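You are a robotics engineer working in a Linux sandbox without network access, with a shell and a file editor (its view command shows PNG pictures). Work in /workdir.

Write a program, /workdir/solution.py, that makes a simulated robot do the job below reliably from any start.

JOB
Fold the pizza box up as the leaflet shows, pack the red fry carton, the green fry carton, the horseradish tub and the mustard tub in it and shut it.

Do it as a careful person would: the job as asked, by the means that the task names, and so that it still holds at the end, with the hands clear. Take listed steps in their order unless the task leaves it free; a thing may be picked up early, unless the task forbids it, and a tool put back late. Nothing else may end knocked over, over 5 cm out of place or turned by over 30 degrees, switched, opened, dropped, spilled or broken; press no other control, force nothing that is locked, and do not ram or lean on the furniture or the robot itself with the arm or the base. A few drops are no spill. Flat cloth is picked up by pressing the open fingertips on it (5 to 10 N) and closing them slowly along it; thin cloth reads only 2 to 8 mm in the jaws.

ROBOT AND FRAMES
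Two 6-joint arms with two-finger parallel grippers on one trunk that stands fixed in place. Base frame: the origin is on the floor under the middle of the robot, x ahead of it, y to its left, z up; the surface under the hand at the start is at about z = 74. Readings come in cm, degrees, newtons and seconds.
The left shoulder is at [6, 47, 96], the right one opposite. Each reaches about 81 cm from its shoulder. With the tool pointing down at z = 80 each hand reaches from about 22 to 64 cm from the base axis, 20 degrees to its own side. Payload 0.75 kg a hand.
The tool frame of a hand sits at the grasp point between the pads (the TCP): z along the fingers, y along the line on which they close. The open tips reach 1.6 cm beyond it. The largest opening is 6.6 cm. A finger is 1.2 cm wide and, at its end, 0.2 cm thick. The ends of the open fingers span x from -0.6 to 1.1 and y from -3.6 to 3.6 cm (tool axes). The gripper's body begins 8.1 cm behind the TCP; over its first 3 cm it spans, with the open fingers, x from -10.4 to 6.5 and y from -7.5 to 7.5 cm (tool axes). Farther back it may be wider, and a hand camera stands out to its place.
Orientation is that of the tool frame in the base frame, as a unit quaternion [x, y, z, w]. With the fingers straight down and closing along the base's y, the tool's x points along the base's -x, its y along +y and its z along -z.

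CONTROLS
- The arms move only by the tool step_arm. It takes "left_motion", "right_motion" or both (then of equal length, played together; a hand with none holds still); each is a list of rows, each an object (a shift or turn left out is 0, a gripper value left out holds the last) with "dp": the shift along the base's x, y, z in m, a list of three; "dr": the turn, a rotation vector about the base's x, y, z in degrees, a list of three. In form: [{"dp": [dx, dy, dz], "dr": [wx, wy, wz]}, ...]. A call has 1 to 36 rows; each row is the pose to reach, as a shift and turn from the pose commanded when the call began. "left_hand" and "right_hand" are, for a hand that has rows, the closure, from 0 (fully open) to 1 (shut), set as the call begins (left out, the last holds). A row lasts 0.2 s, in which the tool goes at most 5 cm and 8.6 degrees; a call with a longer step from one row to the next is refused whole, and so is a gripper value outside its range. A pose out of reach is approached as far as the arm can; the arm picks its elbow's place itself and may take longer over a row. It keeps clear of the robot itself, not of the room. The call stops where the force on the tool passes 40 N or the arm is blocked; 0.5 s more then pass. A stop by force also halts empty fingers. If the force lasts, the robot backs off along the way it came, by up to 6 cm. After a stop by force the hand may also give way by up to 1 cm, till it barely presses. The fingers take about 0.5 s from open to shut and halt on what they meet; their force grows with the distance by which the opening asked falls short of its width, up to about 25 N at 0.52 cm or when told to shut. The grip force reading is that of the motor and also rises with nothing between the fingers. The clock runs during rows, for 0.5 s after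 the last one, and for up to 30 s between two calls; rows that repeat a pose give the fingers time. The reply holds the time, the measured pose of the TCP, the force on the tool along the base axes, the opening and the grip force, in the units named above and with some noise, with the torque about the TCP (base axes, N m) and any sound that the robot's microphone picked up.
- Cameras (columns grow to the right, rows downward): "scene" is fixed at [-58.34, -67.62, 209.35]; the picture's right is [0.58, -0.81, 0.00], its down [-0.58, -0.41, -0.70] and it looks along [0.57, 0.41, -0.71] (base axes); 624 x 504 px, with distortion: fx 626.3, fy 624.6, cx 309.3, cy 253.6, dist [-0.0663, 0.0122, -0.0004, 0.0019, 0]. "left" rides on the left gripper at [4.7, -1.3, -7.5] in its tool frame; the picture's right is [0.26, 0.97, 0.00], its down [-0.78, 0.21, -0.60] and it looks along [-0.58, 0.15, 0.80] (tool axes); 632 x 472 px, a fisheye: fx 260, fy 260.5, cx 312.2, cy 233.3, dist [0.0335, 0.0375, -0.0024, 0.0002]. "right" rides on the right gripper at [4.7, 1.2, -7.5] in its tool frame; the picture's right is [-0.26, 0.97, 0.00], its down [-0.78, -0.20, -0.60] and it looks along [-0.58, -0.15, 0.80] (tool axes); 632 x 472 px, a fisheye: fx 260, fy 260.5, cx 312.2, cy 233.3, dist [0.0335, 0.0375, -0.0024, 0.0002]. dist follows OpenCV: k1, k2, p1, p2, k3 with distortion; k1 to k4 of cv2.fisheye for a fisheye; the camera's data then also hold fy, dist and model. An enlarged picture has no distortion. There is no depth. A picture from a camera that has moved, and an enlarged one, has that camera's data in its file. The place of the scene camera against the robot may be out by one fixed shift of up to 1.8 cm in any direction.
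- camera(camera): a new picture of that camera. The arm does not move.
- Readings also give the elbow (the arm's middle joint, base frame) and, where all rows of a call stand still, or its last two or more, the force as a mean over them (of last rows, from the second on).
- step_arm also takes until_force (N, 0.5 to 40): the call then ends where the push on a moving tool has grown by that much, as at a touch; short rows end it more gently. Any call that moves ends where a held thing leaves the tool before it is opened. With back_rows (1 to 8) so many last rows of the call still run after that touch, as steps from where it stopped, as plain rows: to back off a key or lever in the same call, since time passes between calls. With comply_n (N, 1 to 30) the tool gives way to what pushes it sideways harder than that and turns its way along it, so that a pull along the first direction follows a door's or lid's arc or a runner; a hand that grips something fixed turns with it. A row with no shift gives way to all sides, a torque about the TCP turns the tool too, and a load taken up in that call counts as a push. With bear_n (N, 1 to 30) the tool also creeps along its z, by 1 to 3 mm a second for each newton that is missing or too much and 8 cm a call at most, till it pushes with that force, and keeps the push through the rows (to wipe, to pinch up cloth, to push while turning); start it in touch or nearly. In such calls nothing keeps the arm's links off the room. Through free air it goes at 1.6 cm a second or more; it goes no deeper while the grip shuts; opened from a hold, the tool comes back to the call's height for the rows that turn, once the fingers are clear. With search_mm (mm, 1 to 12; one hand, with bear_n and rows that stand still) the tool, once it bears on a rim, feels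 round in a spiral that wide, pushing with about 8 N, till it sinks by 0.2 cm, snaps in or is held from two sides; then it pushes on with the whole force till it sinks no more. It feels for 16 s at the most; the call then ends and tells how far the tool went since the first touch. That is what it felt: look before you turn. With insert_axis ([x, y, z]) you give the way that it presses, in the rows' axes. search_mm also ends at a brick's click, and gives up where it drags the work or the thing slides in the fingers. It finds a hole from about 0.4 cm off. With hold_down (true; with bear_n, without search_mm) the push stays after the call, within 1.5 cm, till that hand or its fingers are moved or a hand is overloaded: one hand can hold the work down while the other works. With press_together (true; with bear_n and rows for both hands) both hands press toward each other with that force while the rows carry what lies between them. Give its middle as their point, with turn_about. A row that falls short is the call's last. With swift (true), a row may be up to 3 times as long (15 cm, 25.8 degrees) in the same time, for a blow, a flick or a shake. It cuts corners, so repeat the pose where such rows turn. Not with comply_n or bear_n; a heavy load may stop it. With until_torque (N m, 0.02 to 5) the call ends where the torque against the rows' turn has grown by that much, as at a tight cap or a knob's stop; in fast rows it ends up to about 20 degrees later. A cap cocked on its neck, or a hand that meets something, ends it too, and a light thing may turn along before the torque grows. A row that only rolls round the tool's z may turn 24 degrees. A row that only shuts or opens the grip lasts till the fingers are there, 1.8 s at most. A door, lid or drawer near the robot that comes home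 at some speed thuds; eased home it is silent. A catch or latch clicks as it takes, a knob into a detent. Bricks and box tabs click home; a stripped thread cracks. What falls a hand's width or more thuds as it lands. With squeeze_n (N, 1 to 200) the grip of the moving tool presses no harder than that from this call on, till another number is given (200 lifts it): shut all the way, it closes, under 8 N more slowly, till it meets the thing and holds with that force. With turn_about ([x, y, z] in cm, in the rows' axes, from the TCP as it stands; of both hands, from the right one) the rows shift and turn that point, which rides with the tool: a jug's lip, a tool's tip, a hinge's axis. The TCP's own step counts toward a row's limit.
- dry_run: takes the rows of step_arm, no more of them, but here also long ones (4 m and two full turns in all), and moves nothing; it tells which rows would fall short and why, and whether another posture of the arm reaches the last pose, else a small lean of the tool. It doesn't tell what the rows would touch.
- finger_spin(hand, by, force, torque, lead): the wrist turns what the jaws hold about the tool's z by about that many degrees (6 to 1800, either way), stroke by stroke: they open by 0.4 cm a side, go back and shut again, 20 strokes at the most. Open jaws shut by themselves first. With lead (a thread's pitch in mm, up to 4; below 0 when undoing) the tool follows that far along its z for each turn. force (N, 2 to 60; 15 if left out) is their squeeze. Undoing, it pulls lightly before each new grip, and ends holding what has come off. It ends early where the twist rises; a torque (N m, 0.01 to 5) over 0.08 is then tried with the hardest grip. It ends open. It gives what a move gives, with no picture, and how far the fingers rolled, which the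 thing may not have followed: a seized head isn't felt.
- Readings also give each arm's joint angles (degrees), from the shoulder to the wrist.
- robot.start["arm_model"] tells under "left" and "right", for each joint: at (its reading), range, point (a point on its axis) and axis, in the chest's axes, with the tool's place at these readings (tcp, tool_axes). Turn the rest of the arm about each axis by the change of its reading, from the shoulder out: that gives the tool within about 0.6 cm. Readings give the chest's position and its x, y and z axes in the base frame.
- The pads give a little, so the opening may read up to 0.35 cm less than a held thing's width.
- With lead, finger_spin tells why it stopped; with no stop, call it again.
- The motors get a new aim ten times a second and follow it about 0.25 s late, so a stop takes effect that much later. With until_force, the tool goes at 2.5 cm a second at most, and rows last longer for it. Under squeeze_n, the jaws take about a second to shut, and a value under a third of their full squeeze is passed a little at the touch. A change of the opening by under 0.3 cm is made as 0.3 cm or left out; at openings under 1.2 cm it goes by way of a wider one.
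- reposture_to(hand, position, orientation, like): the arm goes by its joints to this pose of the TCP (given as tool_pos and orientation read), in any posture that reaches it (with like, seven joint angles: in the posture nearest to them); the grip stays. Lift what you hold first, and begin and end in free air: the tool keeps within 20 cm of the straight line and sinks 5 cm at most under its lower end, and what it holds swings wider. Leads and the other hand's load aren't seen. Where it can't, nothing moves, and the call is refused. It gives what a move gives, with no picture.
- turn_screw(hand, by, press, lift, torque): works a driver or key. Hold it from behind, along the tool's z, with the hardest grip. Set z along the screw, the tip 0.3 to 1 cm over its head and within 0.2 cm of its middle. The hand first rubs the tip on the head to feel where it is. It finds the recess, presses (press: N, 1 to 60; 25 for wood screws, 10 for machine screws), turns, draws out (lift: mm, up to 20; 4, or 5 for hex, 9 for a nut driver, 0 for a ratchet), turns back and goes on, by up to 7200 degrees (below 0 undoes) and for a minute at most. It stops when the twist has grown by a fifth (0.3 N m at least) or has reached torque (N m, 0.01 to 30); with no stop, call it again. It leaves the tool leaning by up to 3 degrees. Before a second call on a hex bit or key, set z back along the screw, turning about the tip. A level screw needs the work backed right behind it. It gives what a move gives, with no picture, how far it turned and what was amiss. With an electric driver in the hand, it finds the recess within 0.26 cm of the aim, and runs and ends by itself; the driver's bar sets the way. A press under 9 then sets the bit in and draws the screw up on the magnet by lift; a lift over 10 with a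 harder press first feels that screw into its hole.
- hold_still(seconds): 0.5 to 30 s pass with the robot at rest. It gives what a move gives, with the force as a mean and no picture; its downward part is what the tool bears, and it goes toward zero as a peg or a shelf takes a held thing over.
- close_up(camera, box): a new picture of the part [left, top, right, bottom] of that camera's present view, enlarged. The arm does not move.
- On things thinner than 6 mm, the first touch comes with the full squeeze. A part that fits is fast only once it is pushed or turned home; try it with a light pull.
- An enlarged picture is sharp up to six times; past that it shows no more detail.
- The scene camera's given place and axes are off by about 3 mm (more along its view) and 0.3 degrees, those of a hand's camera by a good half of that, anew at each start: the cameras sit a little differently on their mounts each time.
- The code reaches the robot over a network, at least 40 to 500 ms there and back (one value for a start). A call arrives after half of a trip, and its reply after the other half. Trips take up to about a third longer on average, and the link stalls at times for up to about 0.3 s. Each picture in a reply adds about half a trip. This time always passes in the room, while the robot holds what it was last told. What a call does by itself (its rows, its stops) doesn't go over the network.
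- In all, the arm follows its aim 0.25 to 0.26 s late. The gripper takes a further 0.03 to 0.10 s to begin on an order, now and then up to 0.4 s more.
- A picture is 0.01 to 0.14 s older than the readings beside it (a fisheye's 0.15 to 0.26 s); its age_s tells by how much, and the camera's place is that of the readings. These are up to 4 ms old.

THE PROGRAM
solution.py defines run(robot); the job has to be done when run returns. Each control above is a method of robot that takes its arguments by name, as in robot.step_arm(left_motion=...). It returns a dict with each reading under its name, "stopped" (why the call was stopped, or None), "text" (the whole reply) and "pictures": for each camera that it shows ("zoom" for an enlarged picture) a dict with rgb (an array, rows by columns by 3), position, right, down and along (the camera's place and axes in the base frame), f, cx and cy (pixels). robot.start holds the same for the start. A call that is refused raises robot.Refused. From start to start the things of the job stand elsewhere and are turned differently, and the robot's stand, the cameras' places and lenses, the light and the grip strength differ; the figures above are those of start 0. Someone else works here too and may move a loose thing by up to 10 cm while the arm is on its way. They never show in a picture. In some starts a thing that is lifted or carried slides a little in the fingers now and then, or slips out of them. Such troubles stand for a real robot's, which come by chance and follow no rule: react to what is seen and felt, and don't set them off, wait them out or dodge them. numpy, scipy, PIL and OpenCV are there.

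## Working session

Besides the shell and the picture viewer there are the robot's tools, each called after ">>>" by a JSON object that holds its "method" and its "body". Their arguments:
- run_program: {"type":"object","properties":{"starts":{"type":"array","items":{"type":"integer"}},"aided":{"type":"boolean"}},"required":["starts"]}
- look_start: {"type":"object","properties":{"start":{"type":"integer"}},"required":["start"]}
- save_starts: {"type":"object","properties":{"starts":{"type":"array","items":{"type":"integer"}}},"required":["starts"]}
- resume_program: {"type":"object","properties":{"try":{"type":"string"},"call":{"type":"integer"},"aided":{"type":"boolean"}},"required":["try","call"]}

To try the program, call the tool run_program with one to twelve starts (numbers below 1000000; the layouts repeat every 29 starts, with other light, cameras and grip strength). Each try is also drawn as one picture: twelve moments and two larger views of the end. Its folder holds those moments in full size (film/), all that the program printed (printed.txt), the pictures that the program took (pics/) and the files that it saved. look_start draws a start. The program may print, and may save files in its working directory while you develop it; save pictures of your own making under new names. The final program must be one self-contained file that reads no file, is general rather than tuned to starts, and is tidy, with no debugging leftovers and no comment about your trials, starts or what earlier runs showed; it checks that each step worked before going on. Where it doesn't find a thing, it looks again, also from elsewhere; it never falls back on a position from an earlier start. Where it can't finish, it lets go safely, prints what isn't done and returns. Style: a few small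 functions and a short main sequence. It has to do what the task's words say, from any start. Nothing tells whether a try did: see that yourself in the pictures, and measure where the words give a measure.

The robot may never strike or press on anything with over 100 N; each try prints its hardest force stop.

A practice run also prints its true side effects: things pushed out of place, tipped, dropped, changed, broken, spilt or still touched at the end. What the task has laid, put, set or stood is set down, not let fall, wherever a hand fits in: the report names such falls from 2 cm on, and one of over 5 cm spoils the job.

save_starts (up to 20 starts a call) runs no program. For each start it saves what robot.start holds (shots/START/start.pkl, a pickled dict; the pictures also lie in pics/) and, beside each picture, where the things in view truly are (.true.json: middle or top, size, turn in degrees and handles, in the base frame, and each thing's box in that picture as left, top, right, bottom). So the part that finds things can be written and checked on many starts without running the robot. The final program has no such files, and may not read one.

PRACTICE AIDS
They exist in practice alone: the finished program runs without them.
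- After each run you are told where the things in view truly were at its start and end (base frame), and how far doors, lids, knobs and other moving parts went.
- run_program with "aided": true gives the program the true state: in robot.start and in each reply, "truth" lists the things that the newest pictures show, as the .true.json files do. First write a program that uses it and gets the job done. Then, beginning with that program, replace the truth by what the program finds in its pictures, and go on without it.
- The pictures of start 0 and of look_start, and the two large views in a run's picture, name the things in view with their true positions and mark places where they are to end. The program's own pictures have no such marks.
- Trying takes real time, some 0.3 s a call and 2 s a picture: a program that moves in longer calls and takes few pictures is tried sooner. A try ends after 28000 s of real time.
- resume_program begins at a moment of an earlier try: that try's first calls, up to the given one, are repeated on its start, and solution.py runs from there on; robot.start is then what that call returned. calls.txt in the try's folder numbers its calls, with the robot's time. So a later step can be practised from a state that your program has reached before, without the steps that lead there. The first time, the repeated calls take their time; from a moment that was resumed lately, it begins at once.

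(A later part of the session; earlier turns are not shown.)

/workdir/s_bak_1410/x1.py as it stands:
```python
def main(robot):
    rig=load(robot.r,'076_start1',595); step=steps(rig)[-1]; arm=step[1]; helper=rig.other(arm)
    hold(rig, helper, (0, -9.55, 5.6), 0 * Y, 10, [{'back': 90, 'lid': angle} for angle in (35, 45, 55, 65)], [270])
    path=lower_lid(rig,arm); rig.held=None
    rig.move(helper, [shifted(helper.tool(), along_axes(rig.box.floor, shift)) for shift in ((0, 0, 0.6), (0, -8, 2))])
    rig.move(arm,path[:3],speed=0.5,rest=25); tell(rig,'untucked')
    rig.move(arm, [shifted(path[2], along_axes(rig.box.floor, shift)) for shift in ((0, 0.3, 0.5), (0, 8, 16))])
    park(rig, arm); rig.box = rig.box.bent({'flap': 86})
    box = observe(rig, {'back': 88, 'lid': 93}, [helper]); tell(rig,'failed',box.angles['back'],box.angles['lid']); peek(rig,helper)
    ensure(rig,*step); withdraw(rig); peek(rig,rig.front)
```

```bash
cd /workdir/s; cat g_pack.py
```

```text
# ---------------------------------------------------------------- moving the things

REACH = 57


def reach(arm, T):
    return np.linalg.norm((T[:3, 3] - arm.shoulder)[:2])


def nearer(rig, T):
    return min(rig.arms, key=lambda arm: reach(arm, T))


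def gripping(T, spin, lean, flip):
    return T @ leaning(0.45 * Z, spin, lean, flip)


def carrying(rig, arm, name, A, B):
    """The lowest way from the grip A to over the grip B that keeps the load and the hand clear of everything."""
    things, load = around(rig, name), carry(inv(A) @ rig.items[name], np.r_[TOPS[name], TOPS[name] * (1, 1, 0)])
    tree, card = cKDTree(things), cKDTree(rig.box.points())
    for height, part, bulge, share in product(np.arange(3, 24, 2.5), (0.75, 0.5), (0, 5, -5, 9), (0.5, 0.2, 0.8)):
        up = shifted(A, height * Z)
        middle = nudge(up, gap(A, B) * (part, part, 0, share, share, share) + (bulge, 0, 0, 0, 0, 0))
        stops = [shifted(A, 3 * Z), up, middle, shifted(B, min(height, 10) * Z)]
        way = [nudge(P, gap(P, Q) * k / 7) for P, Q in zip(stops, stops[1:]) for k in range(8)]
        if all(card.query(carry(T, load))[0].min() > 0.5 for T in way[:8]) and all(tree.query(carry(T, load))[0].min() > 1.8 for T in way[7:]):
            readings = [arm.solve(T) for T in way]
            if all(q is not None for q in readings) and all(room(rig, arm, q, things) > 0 for q in readings[7:]):
                return stops
    raise Failed(f'there is no free way for the {name}')


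def slipped(rig, arm, name, grasp):
    """How far a thing has slid sideways in the fingers from the given frame in the tool."""
    middle = carry(arm.tool() @ grasp, KINDS[name].height * Z)
    score, place = spot([hand_view(rig, arm)], name, grid(middle[:2], (9, 9), 0.15, middle[2] - TABLE))
    slip, across = np.r_[place[:2] - middle[:2], 0], unit(np.cross(arm.tool()[:3, 1], Z))
    say('slipped', name, round(score, 2), slip, slip @ across)
    return across * (slip @ across) * (score > 0.6 and 0.5 < abs(slip @ across) < 2.5)


def transfer(rig, name, goal):
    """Carries a thing to the frame goal and sets it down; tells whether it arrived in the fingers."""
    kind, arm, things = KINDS[name], nearer(rig, rig.items[name]), around(rig, name)

    def ends(spin, end, lean, flip):
        return gripping(rig.items[name], spin, lean, flip), gripping(goal, end, lean, flip)

    def poses(*option):
        A, B = ends(*option)
        return [A, shifted(A, 8 * Z), shifted(B, 8 * Z), B]

    def cost(spin, end, lean, flip):
        A, B = ends(spin, end, lean, flip)
        return lean / 15 + abs(gap(A, B)[5]) / 300 + 2 * max(0, 2 - cdist(carry(A, [(0.3, 3.8, 1), (0.3, -3.8, 1)]), things).min())

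    _, option = choose(rig, [arm], list(product(kind.turns, (0, 180), (0, 10, 20, 30), SIGNS)), poses, things, cost)
    if not approach(rig, arm, lambda: shifted(ends(*option)[0], 5 * Z), OPEN, lambda: locate(rig, name, arm), 3):
        return False
    start, end = ends(*option)
    way = carrying(rig, arm, name, start, end)
    say('transfer', name, option, way[2][:3, 3])
    rig.move(arm, [shifted(start, 2.5 * Z), start], speed=1.2, rest=1)
    rig.move(arm, [start], grip=0, squeeze_n=10, rest=6)
    tell(rig, 'gripped', arm.width)
    if abs(arm.width - kind.width + 0.2) < 0.5:
        rig.move(arm, way, speed=2, spin=5, rest=1)
        tell(rig, 'over', arm.width)
    arrived = abs(arm.width - kind.width + 0.2) < 0.5
    if arrived:
        rig.settle(arm, way[-1])
        if np.linalg.norm(goal[:3, 3] - rig.box.floor[:3, 3]) < 9:
            observe(rig, eyes=[arm])
        end = shifted(end, -slipped(rig, arm, name, inv(start) @ rig.items[name]))
        rig.settle(arm, shifted(end, (way[-1][2, 3] - end[2, 3]) * Z))
        rig.move(arm, [shifted(end, 1.5 * Z), (end, -Z)], speed=1.2, rest=2)
        rig.items[name] = goal
    T = arm.tool(arm.goal)
    rig.move(arm, [T, T, T, T, shifted(T, 7 * Z)], grip=kind.width + 0.8, squeeze_n=200, speed=1.5)
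    locate(rig, name, arm)
    tell(rig, 'set down', arrived)
    return arrived


def stations(rig):
    """Where the box is to stand for folding and for packing; it keeps the way round that it lies."""
    way, ahead = -np.sign(rig.box.floor[1, 1]), max(36, rig.edge + 7.5)
    return (max(39.5, rig.edge + 9), 10 * way, 90 + 90 * way), (ahead, 0.8 + (2.6 - (ahead - 36) / 3) * way, 90 + 90 * way)


def work_area(rig):
    """Points on the table that the blank on its way to be folded and the fingers at its ends will take up."""
    flat, station = Box((0, 0, 0)).points() - TABLE * Z, standing(*stations(rig)[0])
    swept = [carry(nudge(rig.box.floor, gap(rig.box.floor, station) * share), flat) for share in np.linspace(0, 1, 7)]
    return np.concatenate([*swept, carry(station, np.r_[filled(both([(3, -25), (3, -20)])), filled(both([(3, 36), (3, 41.5)]))])])[:, :2]


def open_lid(rig):
    """The points on the table that the lid will overhang once the box stands ready for packing."""
    lid = Box(stations(rig)[1], {'back': 34, 'flap': 63, ('wing', 1): 95, ('wing', -1): 95}).points()
    return lid[lid[:, 2] > TABLE + 7, :2]


def covered(rig, name):
    """Whether the open lid will be in the way of taking a thing."""
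    T, lid = rig.items[name], open_lid(rig)
    return cdist(T[None, :2, 3], lid).min() < 7.8 or cdist(carry(T, TOPS[name])[:, :2], lid).min() < 1.2


def free_spot(rig, name, area, sliding):
    """The best place for a thing: near to where it is, clear of the area and all else, and easy to take it from."""
    T = rig.items[name]
    arm, taken = nearer(rig, T), cKDTree(np.r_[area, clutter(rig, name)[:, :2], rig.barred, open_lid(rig)])
    shifts = np.array(list(product(range(-30, 31), repeat=2)))
    places = T[:2, 3] + shifts
    distance = np.linalg.norm(places - arm.shoulder[:2], axis=1)
    ease = np.min([cdist(places, open_lid(rig)).min(1) - 8, REACH - 0.5 - distance, distance - 21, places[:, 0] - rig.edge, taken.query(places)[0] - 2.5], 0)
    shifts, ease, found = shifts[ease > 0], ease[ease > 0], []
    for yaw in (0,) if sliding or KINDS[name] is TUB else range(-90, 90, 10):
        turned = pose(T[:3, 3], turn(Z * yaw) @ T[:3, :3])
        clear = taken.query(carry(turned, TOPS[name])[:, :2] + shifts[:, None])[0].min(1) - 0.75
        price = np.linalg.norm(shifts, axis=1) / 12 + abs(yaw) / 200 - np.minimum(ease, 2.5) / 2 - np.minimum(clear, 2) + 9 * (clear < 0)
        found.append((price.min(), shifted(turned, (*shifts[price.argmin()], 0))))
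    return min(found, key=lambda entry: entry[0])[1]


def make_room(rig, name, area):
    """Carries a thing to a free spot, or slides it there in stages if it is too far off to be taken."""
    arm = nearer(rig, rig.items[name])
    spots = [x * X + KINDS[name].height * Z for x in ((0, 3, -3) if KINDS[name] is CARTON else (0,))]
    if reach(arm, rig.items[name]) < REACH:
        say('room', name, rig.items[name][:2, 3], free_spot(rig, name, area, False)[:2, 3])
        transfer(rig, name, free_spot(rig, name, area, False))
    for _ in range(5):
        if reach(arm, rig.items[name]) < REACH:
            return
        step = gap(rig.items[name], free_spot(rig, name, area, True))
        goal = nudge(rig.items[name], step * min(1, (7 if reach(arm, rig.items[name]) > 69 else 12) / np.linalg.norm(step)))
        say('room', name, rig.items[name][:2, 3], goal[:2, 3])
        if slide(rig, {arm: spots}, lambda: rig.items[name], goal, 2.5, 3, lambda: locate(rig, name, arm)):
            rig.items[name] = goal
            locate(rig, name, arm)


def clear_away(rig, name):
    """Sees to it that a thing is not in the way of the folding, nor under the open lid."""
    def clear():
        return cdist(carry(rig.items[name], TOPS[name])[:, :2], area).min() > 0.7 and not covered(rig, name)

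    area = work_area(rig)
    if not clear():
        park(rig, rig.other(nearer(rig, rig.items[name])))
        make_room(rig, name, area)
    return clear()


def shove(rig, name, to):
    """Pushes a carton along the box's floor till its middle is at y = to."""
    start = carry(inv(rig.box.floor), rig.items[name][:3, 3])

    def at(lean, flip, y, height=1.0):
        return rig.box.floor @ leaning(np.array([start[0], y - 3.3, height]), 270, lean, flip)

    arm = rig.front
    park(rig, rig.other(arm))
    _, option = choose(rig, [arm], list(product((10, 15, 5, 20), SIGNS)), lambda *o: [at(*o, start[1] - 1, 7), at(*o, start[1] - 1), at(*o, to)],
                       around(rig), lambda lean, flip: abs(lean - 10) / 10)
    say('shove', option)
    approach(rig, arm, lambda: at(*option, start[1] - 1, 5), OPEN)
    rig.move(arm, [at(*option, start[1] - 1), at(*option, to)], speed=0.8, rest=2)
    rig.move(arm, [at(*option, to - 0.7), at(*option, to - 0.7, 7)], speed=1.5)
    rig.items[name] = shifted(rig.items[name], along_axes(rig.box.floor, Y * (to - start[1])))
    observe(rig, eyes=[arm])
    locate(rig, name, arm)
    tell(rig, 'shoved')


BERTHS = {  # name: (x, y, yaw) where it is set down in the box, and the y at which it is to end
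    'red fry carton': (0, 3.5, 0, 6.3), 'green fry carton': (0, -0.9, 0, 0.9),
    'horseradish tub': (-3.7, -4.9, 90, -4.9), 'mustard tub': (3.7, -4.9, 90, -4.9)}


def pack(rig, name):
    """Sets a thing in the box and pushes it home."""
    x, y, yaw, home = BERTHS[name]

    def off():
        T = inv(rig.box.floor) @ rig.items[name]
        return np.r_[T[:2, 3] - (x, home), T[1, 0] * (KINDS[name] is CARTON)]

    if KINDS[name] is TUB or np.any(np.abs(off()) > (2.2, 4, 0.4)):
        inside = rig.items[name][2, 3] > TABLE
        if not inside and (covered(rig, name) or reach(nearer(rig, rig.items[name]), rig.items[name]) > REACH):
            rig.station = stations(rig)[0 if covered(rig, name) else 1]
            drag(rig)
            park(rig, rig.other(nearer(rig, rig.items[name])))
            make_room(rig, name, np.r_[rig.box.points(), Box(stations(rig)[1], rig.box.angles).points()][:, :2])
        rig.station = stations(rig)[1]
        drag(rig)
        park(rig, rig.other(nearer(rig, rig.items[name])))
        transfer(rig, name, rig.box.floor @ pose((x, y, CARD), turn(Z * yaw)))
    if KINDS[name] is TUB:
        return np.all(np.abs(off()) < (2.2, 1.2, 1))
    if np.all(np.abs(off()) < (2.2, 4, 0.4)) and (off()[1] < -0.5 or abs(off()[2]) > 0.15):
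        shove(rig, name, home)
    return np.all(np.abs(off()) < (2.2, 4, 0.15)) and off()[1] > -0.9
```

```bash
cd /workdir/runs; grep -n -- "-- .* pack" 082_start60/res.txt | head -3; awk '/-- .* pack red/{f=1} f' 082_start60/res.txt | cut -c1-260 | head -60; echo ======; awk '/-- .* raise_lid/{f=1} f' 082_start63/res.txt | cut -c1-220 | head -70; echo =====; cat 082_start70/res.txt | cut -c1-220 | head -80
```

```text
184:-- 421 pack red fry carton
-- 421 pack red fry carton
slide left (array([0. , 0. , 0.4]), 30, 0, -1)
  seen off 427 [ 0.75  0.11 -0.05] 0.85
  seen off 434 [ 0.81  0.03 -0.25] 0.77
[434 840s] dragged | 35.6 4.1 74.1 -174.0  back=33
TEXT right hand out of reach, approached as far as the arm can: row 15 (row 15: the arm would meet the robot's body; short by 3.0 cm and 6.0 degrees)
[437 851s] TROUBLE Failed('the right arm was stopped on its way') [('pack', 1594), ('transfer', 1451), ('approach', 805), ('travel', 797)] | 46.4 21.8 77.1 155.0 18 back=29 lid=-2
  seen off 446 [0.79 0.12 0.58] 0.90
slide left (array([ 0. , -5. ,  0.4]), 210, 15, 1)
  seen off 450 [0.78 0.13 0.04] 0.87
  seen off 457 [0.77 0.1  0.69] 0.82
[457 900s] dragged | 38.8 10.1 74.1 152.0  top=86 inner=93 back=34
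slide left (array([0. , 0. , 0.4]), 15, 0, -1)
  seen off 461 [0.75 0.12 0.7 ] 0.81
  seen off 468 [ 0.84 -0.02  0.28] 0.73
[468 918s] dragged | 35.7 4.1 74.1 154.0  back=36 BE+=99
[469 924s] TROUBLE Failed('no posture reaches the work') [('pack', 1594), ('transfer', 1450), ('choose', 760)] | 35.7 4.1 74.1 154.0 
  seen off 477 [ 0.8  -0.02  0.27] 0.89
[477 935s] TROUBLE Failed('no posture reaches the work') [('pack', 1594), ('transfer', 1450), ('choose', 760)] | 35.7 4.1 74.1 154.0 
  seen off 485 [ 0.8  -0.01  0.27] 0.88
[485 948s] TROUBLE Failed('no posture reaches the work') [('pack', 1594), ('transfer', 1450), ('choose', 760)] | 35.7 4.1 74.1 154.0 
  seen off 493 [ 0.81 -0.01  0.28] 0.89
[493 962s] TROUBLE Failed('no posture reaches the work') [('pack', 1594), ('transfer', 1450), ('choose', 760)] | 35.7 4.1 74.1 154.0 
  seen off 501 [ 0.8  -0.01  0.25] 0.89
======
-- 306 raise_lid back
lid pry (0, -1, 0)
[314 563s] taken 5.78 | 39.7 9.9 74.1 -177.0 
[319 569s] pried False | 39.8 10.0 74.1 -177.0 
[327 581s] taken 5.91 | 39.8 10.0 74.1 -177.0 
STOP stopped in row 1 (right hand): the force on the tool passed its limit at 48 N (the readings are from after the
hold (240, 15, 1)
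[342 599s] pried False | 40.1 10.3 74.1 -177.0 
[349 609s] taken 5.78 | 40.1 10.3 74.1 -177.0 
[356 620s] pried True | 40.1 10.4 74.1 -177.0  flap=24
lid sweep (-1, -10)
  seen off 367 [-0.14  0.17 -0.63] 0.52 back 10/0 BE- 96/43
[367 649s] NOT DONE raise_lid back | 40.1 10.3 74.1 -177.0 
lid sweep (-1, -10)
  seen off 377 [-0.16  0.3   0.04] 0.62 BE- 96/43
[377 685s] NOT DONE raise_lid back | 40.1 10.3 74.1 -177.0  lid=11
lid sweep (-1, -10)
  seen off 387 [-0.16  0.29  0.04] 0.70 back 7/0 BE- 96/43
[387 722s] NOT DONE raise_lid back | 40.1 10.3 74.1 -177.0 
lid sweep (-1, -10)
  seen off 398 [-0.19  0.19 -1.28] 0.46 back 9/0 BE- 96/43
[398 755s] NOT DONE raise_lid back | 40.1 10.3 74.1 -177.0 
lid sweep (-1, -10)
  seen off 408 [-0.12  0.27 -0.06] 0.70 back 8/0 BE- 96/43
[408 791s] NOT DONE raise_lid back | 40.1 10.3 74.1 -177.0 
=====
shares [0.88 0.88 0.89 0.78 0.92 0.88 0.93 0.81 0.81 0.85 0.83 0.74 0.66 0.86] [array([-0.29, -0.29,  0.18,  0.19, -0.78,  2.29, -0.44,  0.07, -0.  ,  0.28, -0.04,  0.03, -0.02,  0.01, -0.04]), array([-1.08,  0.14, -0.56
find red fry carton 0.86 [ 29.  -24.5 114. ]
   true [29.1, -25.1, 75.2]  in box [11.45 40.05  0.  ] off [-0.1  0.6  0. ] 
find green fry carton 0.87 [ 52.5 -21.  114. ]
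   true [52.4, -21.5, 75.2]  in box [-12.11  40.96   0.  ] off [0.1 0.5 0. ] 
find horseradish tub 0.88 [44.  47.5  0. ]
   true [44.3, 47.4, 75.3]  in box [-17.3  -28.22   0.  ] off [-0.3  0.1  0. ] 
find mustard tub 0.89 [32.  43.5  0. ]
   true [32.2, 43.5, 75.3]  in box [ -4.68 -26.7    0.  ] off [-0.2  0.   0. ] 
-- 25 clear_away red fry carton
room red fry carton [ 29.  -24.5] [ 54.  -30.5]
find red fry carton 0.9 [ 29.4 -24.7 114. ]
   true [29.1, -25.1, 75.2]  in box [11.45 40.05  0.  ] off [0.3 0.4 0. ] 
transfer red fry carton (0, 0, 0, 1) [ 48.08 -29.1   81.55]
[31 72s] gripped 5.14 | 32.7 16.4 74.1 -169.0 
[32 76s] over 5.14 | 32.7 16.4 74.1 -169.0 
slipped red fry carton 0.71 [-0. -0.  0.] -9.116032339946351e-14
find red fry carton 0.93 [ 54.4 -30.5   4. ]
   true [54.2, -30.7, 75.2]  in box [-12.12  50.34   0.  ] off [0.2 0.2 0. ] 
[41 87s] set down True | 32.7 16.4 74.1 -169.0 
[41 87s] DONE clear_away red fry carton | 32.7 16.4 74.1 -169.0 
-- 41 clear_away green fry carton
room green fry carton [ 52.5 -21. ] [ 54.5 -24. ]
find green fry carton 0.88 [ 52.5 -20.4 114. ]
   true [52.2, -20.8, 75.2]  in box [-12.04  40.24   0.  ] off [0.3 0.4 0. ] 
transfer green fry carton (0, 0, 0, 1) [ 54.04 -23.36  81.55]
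[47 98s] gripped 5.11 | 32.7 16.4 74.1 -169.0 
[48 100s] over 5.11 | 32.7 16.4 74.1 -169.0 
slipped green fry carton 0.79 [ 0.15 -0.3   0.  ] 0.30946835793712496
find green fry carton 0.68 [ 54.7 -24.6  92. ]
   true [54.7, -24.6, 76.7] 16 in box [-13.77  44.44  -0.1 ] off [ 0.  0. -1.] 
[57 111s] set down True | 32.7 16.4 74.1 -169.0 
[57 111s] NOT DONE clear_away green fry carton | 32.7 16.4 74.1 -169.0 
room green fry carton [ 54.7 -24.6] [ 55.7 -23.6]
find green fry carton 0.7 [ 54.9 -25.2  92. ]
   true [54.7, -24.6, 76.7] 16 in box [-13.77  44.44  -0.1 ] off [ 0.2 -0.6 -1. ] 
transfer green fry carton (0, 0, 0, 1) [ 55.54 -24.27  81.55]
[64 122s] gripped 4.66 | 32.7 16.4 74.1 -169.0 
find green fry carton 0.68 [ 54.7 -25.4  94. ]
   true [54.5, -24.6, 76.7] 16 in box [-13.58  44.41  -0.1 ] off [ 0.2 -0.8  1. ] 
[67 126s] set down False | 32.7 16.4 74.1 -169.0 
[67 126s] NOT DONE clear_away green fry carton | 32.7 16.4 74.1 -169.0 
room green fry carton [ 54.7 -25.4] [ 55.7 -23.4]
find green fry carton 0.72 [ 54.7 -25.2  92. ]
   true [54.5, -24.6, 76.7] 16 in box [-13.58  44.41  -0.1 ] off [ 0.2 -0.6 -1. ] 
transfer green fry carton (0, 0, 0, 1) [ 55.47 -24.12  81.55]
[74 136s] gripped 4.77 | 32.7 16.4 74.1 -169.0 
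[75 138s] over 4.77 | 32.7 16.4 74.1 -169.0 
slipped green fry carton 0.51 [-0.3   0.15  0.  ] -0.17095718273995367
find green fry carton 0.76 [ 55.9 -23.8  94. ]
   true [55.6, -23.2, 76.5] 14 in box [-14.92  43.24  -0.1 ] off [ 0.3 -0.6  0. ] 
[81 145s] set down True | 32.7 16.4 74.1 -169.0 
[81 145s] NOT DONE clear_away green fry carton | 32.7 16.4 74.1 -169.0 
room green fry carton [ 55.9 -23.8] [ 55.9 -23.8]
find green fry carton 0.8 [ 55.9 -23.8  94. ]
   true [55.6, -23.2, 76.5] 14 in box [-14.92  43.24  -0.1 ] off [ 0.3 -0.6  0. ] 
transfer green fry carton (0, 180, 0, 1) [ 56.1  -23.82  81.55]
[88 156s] gripped 4.85 | 32.7 16.4 74.1 -169.0 
[89 161s] over 4.85 | 32.7 16.4 74.1 -169.0 
slipped green fry carton 0.51 [2.4  0.15 0.  ] 2.3648904145391696
find green fry carton 0.89 [ 55.5 -23.8  14. ]
   true [55.2, -24.1, 75.2]  in box [-14.36  44.05   0.  ] off [0.3 0.3 0. ] 
[98 172s] set down True | 32.7 16.4 74.1 -169.0 
[98 172s] NOT DONE clear_away green fry carton | 32.7 16.4 74.1 -169.0 
room green fry carton [ 55.5 -23.8] [ 55.5 -23.8]
find green fry carton 0.86 [ 55.3 -23.8  14. ]
   true [55.2, -24.1, 75.2]  in box [-14.36  44.05   0.  ] off [0.1 0.3 0. ] 
transfer green fry carton (0, 0, 0, -1) [ 55.72 -23.77  81.55]
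[104 180s] gripped 5.14 | 32.7 16.4 74.1 -169.0 
[105 182s] over 5.14 | 32.7 16.4 74.1 -169.0 
slipped green fry carton 0.67 [-0.    0.15  0.  ] 0.01049216710258516
find green fry carton 0.92 [ 55.7 -23.6   2. ]
   true [55.6, -23.7, 75.2]  in box [-14.83  43.73   0.  ] off [ 0.1  0.1 -1. ] 
[111 190s] set down True | 32.7 16.4 74.1 -169.0 
[111 190s] NOT DONE clear_away green fry carton | 32.7 16.4 74.1 -169.0 
```

```bash
cd /workdir/runs; ls 082_start60 082_start70; sed -n '/^43[0-9] /p' 082_start60/log.txt | cut -c1-260; head -20 082_start60/res.txt | cut -c1-200; sed -n '/^43[0-9]/p' 082_start60/calls.txt | cut -c1-200
```

```text
082_start60:
calls.txt
film
film.png
log.txt
pics
printed.txt
rec.pkl
res.txt
solution.py

082_start70:
calls.txt
film
film.png
log.txt
pics
printed.txt
rec.pkl
res.txt
solution.py
430 836.6 l [35.68  3.19 75.85] e[-0.5 -0.4 -0.1 -1.1  1.1  0.6] F[-3. 12. 10.] w6.6 | r [ 26.73 -37.86  95.71] e[-0.3  0.1 -0.3  0.7  0.7  0.2] F[ 3.  2. -1.] w6.6 | 
431 838.2 l [35.47  3.15 78.39] e[-0.2 -0.  -0.5 -0.2  0.3 -0. ] F[-0.  1. -5.] w6.6 | r [ 26.73 -37.86  95.71] e[-0.3  0.1 -0.3  0.7  0.7  0.2] F[3. 2. 1.] w6.6 | 
434 839.9 l [35.5   3.11 78.57] e[-0.2 -0.1 -0.3 -0.2  0.3 -0. ] F[ 1.  1. -5.] w6.6 | r [ 26.73 -37.86  95.71] e[-0.3  0.1 -0.3  0.7  0.7  0.2] F[2. 2. 0.] w6.6 | 
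435 845.7 l [26.89 37.92 96.14] e[-0.1 -0.1  0.1 -0.7 -1.2 -0.1] F[ 5. -4.  2.] w6.6 | r [ 26.68 -37.89  95.66] e[-0.3  0.1 -0.3  0.6  0.8  0.3] F[ 1.  2. -0.] w6.6 | 
436 849.8 l [26.84 37.94 96.09] e[-0.2 -0.1  0.1 -0.7 -1.2 -0.1] F[ 5. -3.  1.] w6.6 | r [22.75 -6.65 82.35] e[ 2.1 -2.1  1.3 -0.5  1.  -6.2] F[ -1. -10.   4.] w6.56 | 
437 850.7 l [26.85 37.97 96.09] e[-0.1 -0.   0.1 -0.6 -1.2 -0.1] F[ 4. -3.  1.] w6.6 | r [22.76 -6.82 82.24] e[ 0.  -0.2 -0.1 -0.2  0.5 -0.3] F[ 4.  7. -0.] w6.56 | 
438 853.2 l [ 26.47  38.01 104.13] e[-0.3 -0.   0.  -0.6 -1.  -0.4] F[-1.  0. -5.] w6.6 | r [22.74 -6.88 82.2 ] e[-0.  -0.2 -0.2 -0.3  0.6 -0.3] F[ 4.  7. -0.] w6.56 | 
439 855.7 l [ 26.5   37.96 104.29] e[-0.3 -0.1  0.2 -0.8 -1.1 -0.5] F[-1. -1. -4.] w6.6 | r [22.82 -7.3  89.28] e[-0.1 -0.5 -0.9 -1.2  1.2  0.4] F[ 0. -1. -5.] w6.6 | 
shares [0.88 0.67 0.92 0.86 0.86 0.89 0.91 0.92 0.91 0.94 0.91 0.88 0.78 0.95] [array([-0.87, -0.41,  0.45,  1.67, -2.61, -2.11, -0.11, -0.04, -0.02, -0.03,  0.11,  0.06, -0.01, -0.13, -0.09]), array(
find red fry carton 0.89 [ 30.5 -24.   72. ]
   true [29.6, -24.0, 75.2]  in box [12.27 44.15  0.  ] off [0.9 0.  0. ] 
find green fry carton 0.71 [ 56. -21.  48.]
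   true [55.1, -21.2, 75.2]  in box [-13.12  40.47   0.  ] off [0.9 0.2 1. ] 
find horseradish tub 0.89 [57.5 51.5  0. ]
   true [57.0, 51.5, 75.3]  in box [-12.48 -32.26   0.  ] off [0.5 0.  0. ] 
find mustard tub 0.84 [26.  50.5  0. ]
   true [25.1, 50.8, 75.3]  in box [ 19.37 -30.44   0.  ] off [ 0.9 -0.3  0. ] 
-- 25 clear_away red fry carton
room red fry carton [ 30.5 -24. ] [ 57.5 -29. ]
find red fry carton 0.84 [ 29.5 -20.4  72. ]
   true [28.2, -18.6, 75.2]  in box [13.85 38.81  0.  ] off [ 1.3 -1.8 -1. ] 
[28 70s] NOT DONE clear_away red fry carton | 43.4 19.7 74.1 178.0 
room red fry carton [ 29.5 -20.4] [21.5 -5.4]
find red fry carton 0.88 [ 28.9 -18.8  74. ]
   true [28.2, -18.6, 75.2]  in box [13.85 38.81  0.  ] off [ 0.7 -0.2  1. ] 
find red fry carton 0.91 [ 29.1 -18.4  74. ]
   true [28.2, -18.6, 75.2]  in box [13.85 38.81  0.  ] off [0.9 0.2 1. ] 
transfer red fry carton (0, 0, 0, 1) [23.41 -8.38 84.05]
430 836.6 s step_arm
431 838.2 s step_arm
432 838.4 s close_up
433 838.7 s camera
434 839.9 s hold_still
435 845.7 s step_arm
436 849.8 s step_arm
437 850.7 s reposture_to
438 853.2 s step_arm
439 855.7 s step_arm
```

View /workdir/runs/082_start70/film.png

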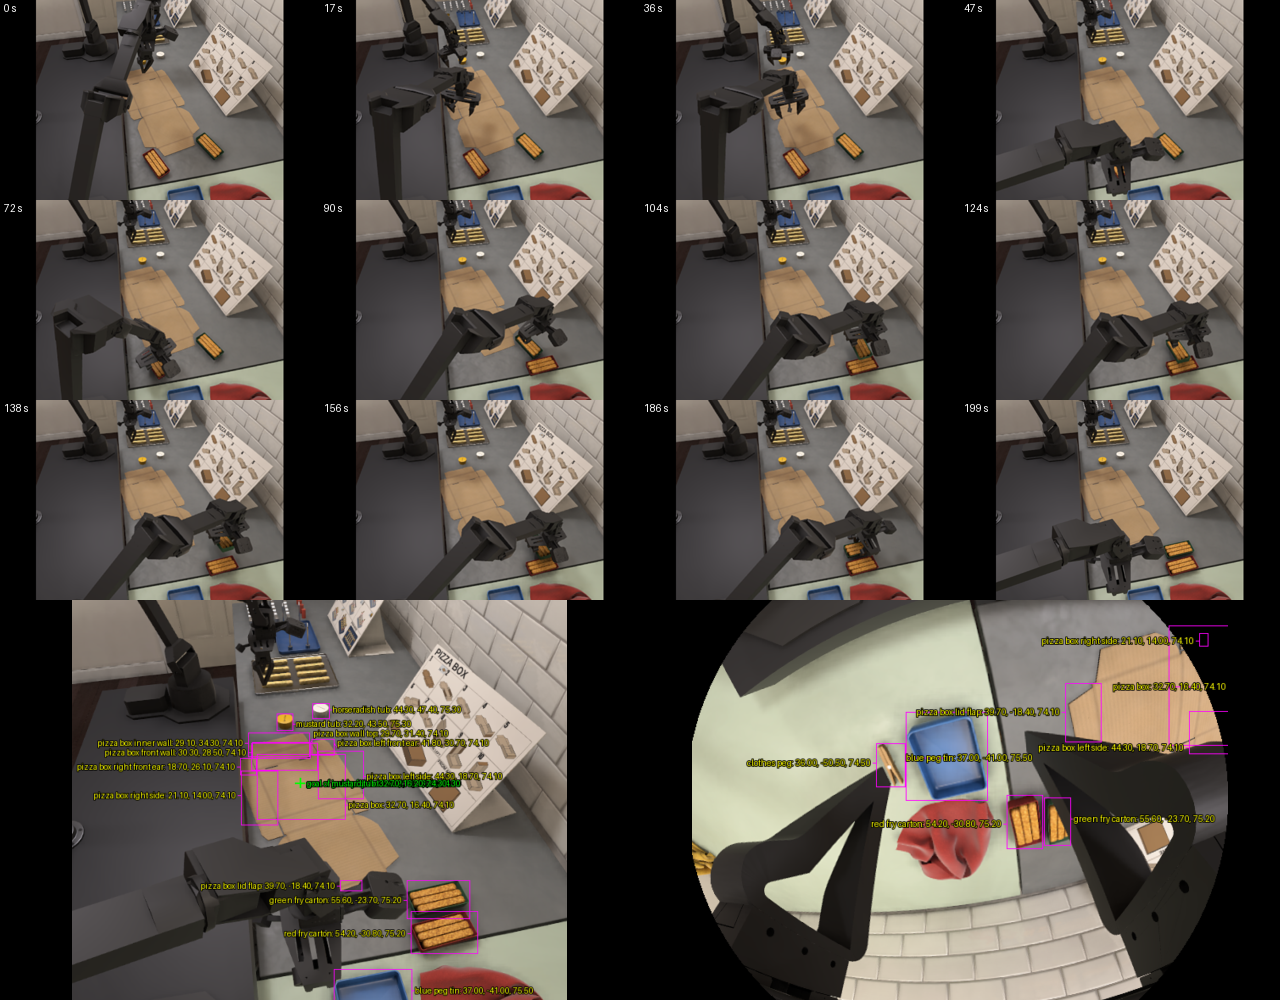

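View /workdir/runs/082_start60/film.png

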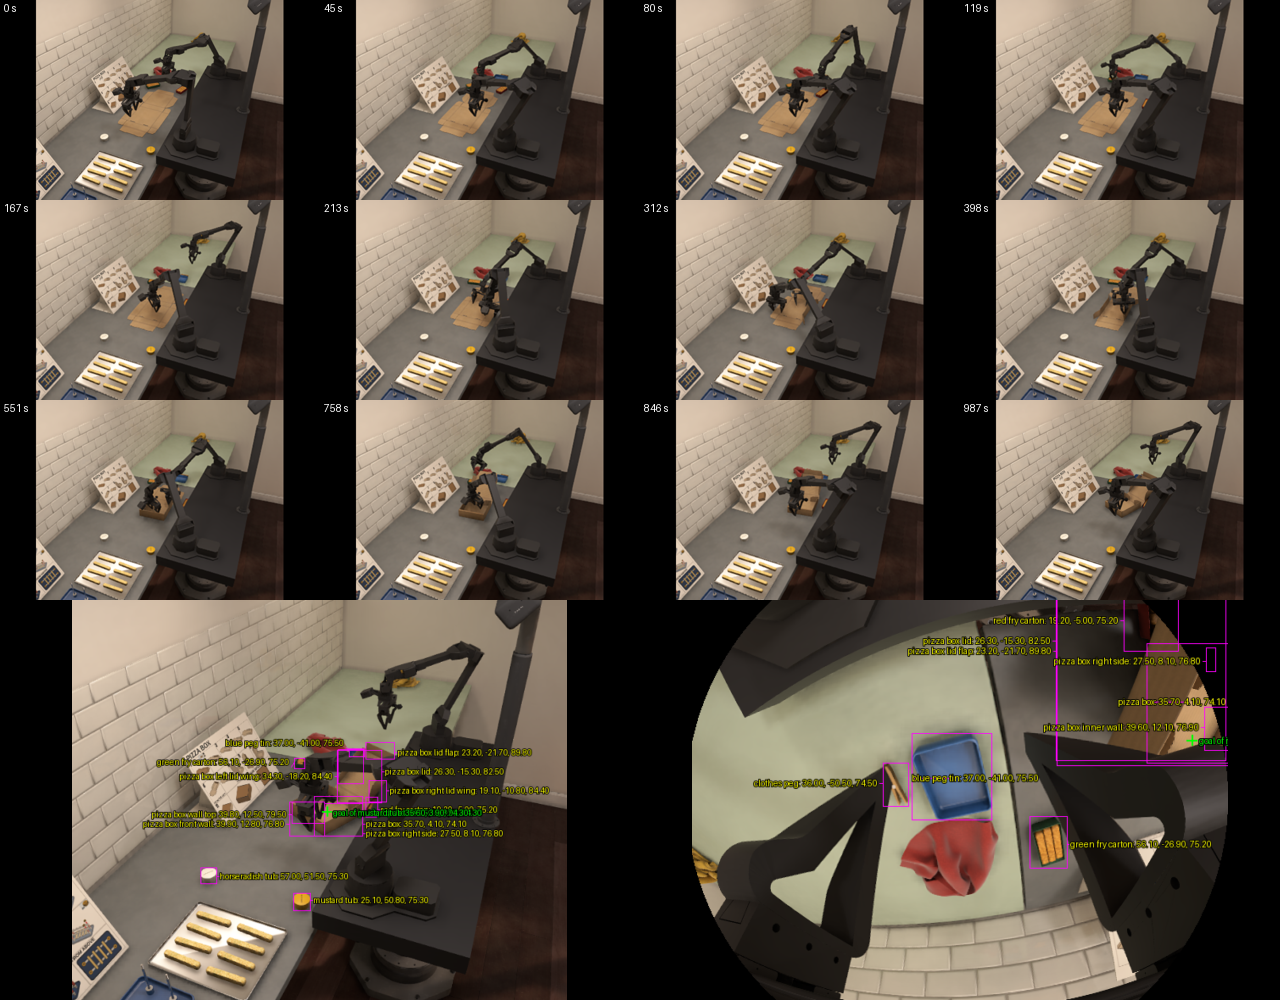

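```bash
cd /workdir/runs; sed -n '18,50p' 082_start60/res.txt | cut -c1-200; ls 082_start60/film; cat ../s/plan.py ../s/fake.py ../s/all.sh ../s/lib.py ../s/pk.py ../s/mk.sh
```

```text
find red fry carton 0.91 [ 29.1 -18.4  74. ]
   true [28.2, -18.6, 75.2]  in box [13.85 38.81  0.  ] off [0.9 0.2 1. ] 
transfer red fry carton (0, 0, 0, 1) [23.41 -8.38 84.05]
[38 87s] gripped 5.08 | 43.4 19.7 74.1 178.0 
[39 91s] over 5.06 | 43.4 19.7 74.1 178.0 
slipped red fry carton 0.7 [-0.15 -0.15  0.  ] -0.14510694465718496
TEXT right hand out of reach, approached as far as the arm can: row 3 (row 3: the arm would meet the robot's body; short by 1.3 cm and 0.0 degrees)
find red fry carton 0.86 [20.7 -4.8 92. ]
   true [19.7, -4.8, 75.2]  in box [22.83 25.31  0.  ] off [1. 0. 0.] 
[49 102s] set down True | 43.4 19.7 74.1 178.0 
[49 102s] DONE clear_away red fry carton | 43.4 19.7 74.1 178.0 
-- 49 clear_away green fry carton
room green fry carton [ 56. -21.] [ 57. -27.]
find green fry carton 0.88 [ 55.8 -21.2  46. ]
   true [55.1, -21.2, 75.2]  in box [-13.12  40.47   0.  ] off [ 0.7 -0.  -1. ] 
transfer green fry carton (0, 0, 0, 1) [ 56.95 -25.47  79.05]
[56 116s] gripped 5.28 | 43.4 19.7 74.1 178.0 
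[57 119s] over 5.28 | 43.4 19.7 74.1 178.0 
slipped green fry carton 0.59 [-0.15 -0.    0.  ] -0.14872295218060375
find green fry carton 0.89 [ 56.8 -27.    8. ]
   true [56.1, -26.9, 75.2]  in box [-14.32  46.13   0.  ] off [ 0.7 -0.1  0. ] 
[66 130s] set down True | 43.4 19.7 74.1 178.0 
[66 130s] DONE clear_away green fry carton | 43.4 19.7 74.1 178.0 
-- 66 clear_away horseradish tub
[66 130s] DONE clear_away horseradish tub | 43.4 19.7 74.1 178.0 
-- 66 clear_away mustard tub
[66 130s] DONE clear_away mustard tub | 43.4 19.7 74.1 178.0 
-- 66 raise_side ('side', 1)
slide left (array([ 0. , -4. ,  0.4]), 45, 0, -1)
  seen off 71 [ 0.73 -0.06 -0.21] 0.92
slide right (array([ 0. , 27. ,  0.4]), 135, 0, 1)
  seen off 77 [ 0.73 -0.06 -0.18] 0.91
  seen off 85 [ 0.8  -0.05  0.58] 0.91
00_0s.png
01_45s.png
02_80s.png
03_119s.png
04_167s.png
05_213s.png
06_312s.png
07_398s.png
08_551s.png
09_758s.png
10_846s.png
11_987s.png
import sys
argv=sys.argv[1:]; sys.argv=['x']; __name__='m'
exec(open('/workdir/s/fake.py').read())
def plan(rig,n,extra=[]):
    s=3.2; im=np.full((int(82*s),int(140*s),3),255,np.uint8)
    P=lambda p:(int((70-p[1])*s),int((92-p[0])*s))
    def dots(pts,c,r=1):
        for p in pts: cv2.circle(im,P(p),r,c,-1)
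    dots(rig.barred,(225,225,225),2); dots(rig.fixed,(120,120,120))
    for pts,c in extra: dots(pts,c)
    for name,p in PANELS.items(): cv2.polylines(im,[np.array([P(q) for q in carry(rig.box.frames[name],np.c_[p[3],np.zeros(len(p[3]))])])],True,(40,90,140),1)
    for name,c in zip(KINDS,((0,0,255),(0,160,0),(200,0,200),(0,200,220))): dots(carry(rig.items[name],TOPS[name]),c,2)
    for a in rig.arms:
        for r in (27,58): cv2.circle(im,P(a.shoulder),int(r*s),(255,150,0),1)
    cv2.putText(im,str(n),(5,15),0,.5,(0,0,0)); cv2.rectangle(im,(0,0),im.shape[1::-1],(0,0,0))
    return im
if argv:
    ims=[]
    for n in map(int,argv):
        rig=prepared(n); ims.append(plan(rig,n,[(work_area(rig)[::3],(180,230,255))]))
    show(ims,3)
"""Offline stand-in: perfect arm, box that does what is expected."""
exec(open('/workdir/s/lib.py').read())
import traceback
class Fake:
    class Refused(Exception): pass
    def __init__(s,n): s.start=start(n); s.clock=0; s.rig=None; s.n=0; s.truth={}
    def reply(s):
        r={'stopped':None,'text':'click','clock':s.clock}; s.n+=1
        for a in s.rig.arms:
            q=np.zeros(7); q[JOINTS]=a.goal; r[a.name+'_joint angles']=q; r[a.name+'_wrist_force']=[0,0,0]; r[a.name+'_finger_gap']=a.width
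        return r
    def step_arm(s,**k):
        for a in s.rig.arms:
            if a.name+'_hand' in k: a.width={11:5.9,10:5.05}.get(k.get('squeeze_n'),OPEN*(1-k[a.name+'_hand']))
            if k.get(a.name+'_hand')==1: a.width=max(a.width,0.8 if sys._getframe(3).f_code.co_name in ('crimp','roll_front') else 0.2)
            if sys._getframe(3).f_code.co_name=='fold_ear' and a.width>5: a.width=0.2
            rows=k.get(a.name+'_motion')
            if rows: n=len(rows)
        s.clock+=0.2*n+0.8; return s.reply()
    def hold_still(s,seconds): s.clock+=seconds; return s.reply()
    def reposture_to(s,**k): return s.reply()
def slipped(*a): return np.zeros(3)
def observe(rig,expect={},eyes=(),doubt=0):
    rig.box=rig.box.bent(expect); return rig.box
def locate(*a): pass
def tell(rig,tag,*a):
    if tag=='TROUBLE' or tag=='NOT DONE' and (a[0]!='clear_away' or LOG.count('again')>2): raise Stop(a)
    if tag=='NOT DONE': LOG.append('again')
class Stop(Exception): pass
def save(*a): pass
LOG=[]
def say(*a):
    LOG.append(' '.join(map(str,a)))
Rig.note=_note
_choose=choose
def choose(rig,arms,options,poses,things,cost=lambda *o:0,alone=False):
    try: return _choose(rig,arms,options,poses,things,cost,alone)
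    except Failed:
        R=[(a,trial(a,poses(*o))) for a,o in product(arms,options)]; R=[(a,r) for a,r in R if r is not None]
        if not R:
            k=max(next((k for k in range(1,len(P)+1) if trial(a,P[:k]) is None)) for a,P in ((a,poses(*o)) for a,o in product(arms,options)))
            raise Failed(f'no reach (pose {k-1})')
        raise Failed('no room: %d reach, things %.1f, with other arm %.1f'%(len(R),*[max(min(room(rig,a,q,things,OPEN,FINGERS,al) for q in r) for a,r in R) for al in (True,False)]))
def prepared(n):
    f=Fake(n); rig=Rig(f); f.rig=rig; T=things(n); b=T['pizza box']; f.truth=T
    rig.box=Box((*b['centre'][:2],b['yaw']))
    for name in KINDS: rig.items[name]=trueitem(rig,name)
    fn=f'/tmp/chart{n}.pkl'
    if not os.path.exists(fn):
        rig.arms[0].error,rig.arms[1].error,rig.scene_error=pickle.load(open('/tmp/cal.pkl','rb'))[n]
        V=[View(rig,rig.scene)]+[View(rig,f.start['pictures'][a.name],a) for a in rig.arms]; _chart(rig,V)
        pickle.dump((rig.edge,rig.fixed,rig.barred),open(fn,'wb'))
    rig.edge,rig.fixed,rig.barred=pickle.load(open(fn,'rb'))
    for a in rig.arms: a.error=np.zeros(15)
    global hand_view,overview,close_view,fit
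    hand_view=close_view=fit=lambda *a,**k:None; overview=lambda rig:[]
    calibrate(rig,[])
    for a in rig.arms: park(rig,a)
    return rig
def where(e): return [(x.name,x.lineno) for x in traceback.extract_tb(e.__traceback__) if x.name not in ('<module>','ensure','job','work')]
def survey(rig): pass
def peek(*a): pass
def work(rig):
    global Rig
    keep=Rig; Rig=lambda robot: rig
    try: job(rig.robot)
    finally: Rig=keep
if __name__=='__main__':
  for n in map(int,[a for a in sys.argv[1:] if a!='-v']):
    t=time.time(); LOG.clear(); rig=prepared(n)
    try: work(rig); out=f'ok {rig.robot.clock:.0f}s {rig.robot.n} calls'
    except Stop as e: out=f'FAILED {e} {[l for l in LOG if l[:2]=="--"][-1:]}'
    if '-v' in sys.argv: print('\n'.join(LOG))
    print(n,'edge',rig.edge,out,[l[5:8]+('!' if l.endswith('False') else '%.0f'%np.linalg.norm(np.diff(np.array(re.findall(r'-?[\d.]+',l),float).reshape(2,2),axis=0))) for l in LOG if l[:4]=='room'],'cpu',round(time.time()-t),flush=True)
#!/bin/bash
cd /workdir/s; export OMP_NUM_THREADS=1 OPENBLAS_NUM_THREADS=1
L=${@:-$(seq 0 28)}; echo $L | tr ' ' '\n' | xargs -P${P:-2} -n4 python3 fake.py | sort -n | cut -c1-230
import pickle,time,json,glob,sys,re
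for f in ('a_geo','b_arm','c_box','d_cam','d_fit','e_move','e_survey','f_fold','g_pack','h_main','i_run','dev'): exec(compile(open(f'/workdir/s/{f}.py').read(),f,'exec'))
say=lambda *a: None
def start(n): return pickle.load(open(f'/workdir/shots/{n}/start.pkl','rb'))
def things(n):
    T={}
    for f in glob.glob(f'/workdir/shots/{n}/pics/*.true.json'):
        for t in json.load(open(f))['things']: T[t['name']]=t
    return T
_files={}
def picfile(run,p):
    if run not in _files: _files[run]=[(f,json.load(open(f))) for f in sorted(glob.glob(f'/workdir/runs/{run}/pics/*.json'),key=lambda f:int(f.split('/')[-1].split('_')[0])) if 'true' not in f]
    n,cam=p['file'].split('_'); n=int(n)
    if n==0: return f'/workdir/runs/{run}/pics/000_{cam}.png'
    return [f for f,j in _files[run] if not f.split('/')[-1].startswith('000')][p['k']][:-4]+'png'
def revive(run,r):
    rig=restore(r['state']); keep=[(a.q,a.width) for a in rig.arms]; V=[]
    for m in r['views']:
        for a,(q,w) in zip(rig.arms,m['arms']): a.q,a.width=q,w
        V.append(View(rig,{**m['picture'],'rgb':cv2.imread(picfile(run,m['picture']))[...,::-1]},{None:None,**{a.name:a for a in rig.arms}}[m['arm']]))
    for a,(q,w) in zip(rig.arms,keep): a.q,a.width=q,w
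    return rig,V
def draw(rig,v,reach=.4,size=(400,300)):
    im=v.picture['rgb'][...,::-1].copy(); c=Contour(rig.box,v,reach); rim=rig.box.rim()
    for p,f in zip(v.pixels(rim[0][c.index]+c.face*rim[2][c.index]),c.found): cv2.circle(im,tuple(p.astype(int).tolist()),2,(0,255,0) if f else (0,0,255),-1)
    return cv2.resize(im,size,interpolation=cv2.INTER_AREA)
def show(ims,cols):
    ims=[im if im.ndim==3 else cv2.cvtColor(np.clip((im+1)*127,0,255).astype(np.uint8),cv2.COLOR_GRAY2BGR) for im in ims]
    ims=[cv2.resize(im,ims[0].shape[1::-1]) for im in ims]; ims+=[ims[0]*0]*(-len(ims)%cols)
    cv2.imwrite('/workdir/my/a.png',np.vstack([np.hstack(ims[k:k+cols]) for k in range(0,len(ims),cols)]))
import sys,glob,cv2,numpy as np
ims=[]
for spec in sys.argv[2:]:
    run,ks=spec.split(':'); F=[f for f in sorted(glob.glob(f'/workdir/runs/{run}/pics/*.png'),key=lambda f:int(f.split('/')[-1].split('_')[0])) if not f.split('/')[-1].startswith('000')]
    for k in ks.split(','):
        im=cv2.resize(cv2.imread(F[int(k)]),(400,300),interpolation=cv2.INTER_AREA); cv2.putText(im,f'{run[4:]} {k}',(5,15),0,.5,(0,255,255)); ims.append(im)
c=int(sys.argv[1]); ims+=[ims[0]*0]*(-len(ims)%c)
cv2.imwrite('/workdir/my/a.png',np.vstack([np.hstack(ims[k:k+c]) for k in range(0,len(ims),c)]))
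#!/bin/bash
cd /workdir/s; cat a_geo.py b_arm.py c_box.py d_cam.py d_fit.py e_move.py e_survey.py f_fold.py g_pack.py h_main.py i_run.py dev.py "$@" > ../solution.py; python3 -m py_compile ../solution.py
```

```bash
cd /workdir/runs; awk '/-- .* push_ear/{f=1} /-- .* raise_lid/{f=0} f' 082_start63/res.txt | cut -c1-220; echo; for r in 08[02]_start*; do echo $r $(grep -E "(DONE push_ear|ear top \|)" $r/res.txt | sed -e 's/.*\(NOT DONE\|DONE\|ear top\)[^|]*| [^A-Za-z]*/\1 /' | tr '\n' ';'); done; cat ../s/x1.py ../s/x2.py
```

```text
-- 271 push_ear ('back ear', 1)
hold (240, 15, 1)
ear (270, 20, 1)
  seen off 285 [-0.01  0.21 -0.1 ] 0.58
[289 517s] ear top | 39.7 9.9 74.1 -177.0  BE+=170
[293 520s] DONE push_ear ('back ear', 1) | 39.7 9.9 74.1 -177.0  BE+=99
-- 293 push_ear ('back ear', -1)
ear (270, 40, 1)
  seen off 297 [-0.12  0.21 -0.17] 0.65
[301 538s] ear top | 39.7 9.9 74.1 -177.0  BE-=54
  seen off 306 [-0.12  0.24 -0.21] 0.79 BE- 96/43
[306 542s] DONE push_ear ('back ear', -1) | 39.7 9.9 74.1 -177.0  BE-=43

080_start32 ear top BE+=169;DONE BE+=98;ear top BE-=158;DONE BE-=92;
080_start35 ear top BE+=171;DONE BE+=99;ear top BE-=156;DONE BE-=90;
080_start38 ear top BE+=170;DONE BE+=99;ear top BE-=163;DONE BE-=94;
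080_start40 ear top BE+=167;DONE BE+=97;ear top BE-=160;DONE BE-=92;
080_start42 ear top BE+=172;DONE BE+=100;ear top BE-=164;DONE BE-=95;
080_start44 ear top BE+=169;DONE BE+=99;ear top BE-=161;DONE BE-=94;
080_start47
080_start49 ear top BE+=168;DONE BE+=98;ear top BE-=164;DONE BE-=95;
080_start52 ear top BE+=172;DONE BE+=100;ear top BE-=157;DONE BE-=91;
080_start54 ear top BE+=172;DONE BE+=100;ear top BE-=163;DONE BE-=94;
080_start55 ear top BE+=168;DONE BE+=98;ear top BE-=158;DONE BE-=92;
080_start56 ear top BE+=168;DONE BE+=98;ear top BE-=157;DONE BE-=92;
082_start58 ear top BE+=172;DONE BE+=101;ear top BE-=159;DONE BE-=92;
082_start59 ear top S+=90 BE+=171;DONE BE+=100;ear top BE-=159;DONE BE-=92;
082_start60 ear top BE+=172;DONE BE+=100;ear top BE-=154;DONE BE-=89;
082_start62 ear top BE+=169;DONE BE+=98;ear top BE-=165;DONE BE-=96;
082_start63 ear top BE+=170;DONE BE+=99;ear top BE-=54;DONE BE-=43;
082_start65 ear top BE+=166;DONE BE+=97;ear top BE-=158;DONE BE-=92;
082_start66 ear top BE-=172;DONE BE-=101;ear top BE+=162;DONE BE+=94;
082_start68 ear top BE+=172;DONE BE+=101;ear top BE-=160;DONE BE-=93;
082_start70
082_start75 ear top BE+=170;DONE BE+=100;ear top BE-=165;DONE BE-=96;
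082_start77 ear top BE+=170;DONE BE+=99;ear top BE-=160;DONE BE-=92;
082_start82 ear top BE+=171;DONE BE+=100;ear top BE-=162;DONE BE-=94;
def main(robot):
    rig=load(robot.r,'080_start47',288); rig.box=rig.box.bent({'front':54,'top':50,'inner':50})
    step=[s for s in steps(rig) if s[0] is roll_front][0]
    ensure(rig,*step); withdraw(rig); peek(rig,rig.front)
def observe(rig,*a,**k):
    if getattr(rig,'fresh',0):
        snap(rig,(0,0,6),17); rig.note(rig.robot.hold_still(seconds=0.5))
    return truebox(rig)
def main(robot):
    rig=pick(robot,'fb'); L,R=rig.arms; rig.fresh=0
    lift_off(rig,L,8); hold_front(rig,L,observe(rig)); tell(rig,'held'); rig.fresh=1
    shut(rig,R)
    for k in range(3): rig.note(rig.robot.hold_still(seconds=10)); observe(rig); tell(rig,'end',truebox(rig).angles['lid'])
```

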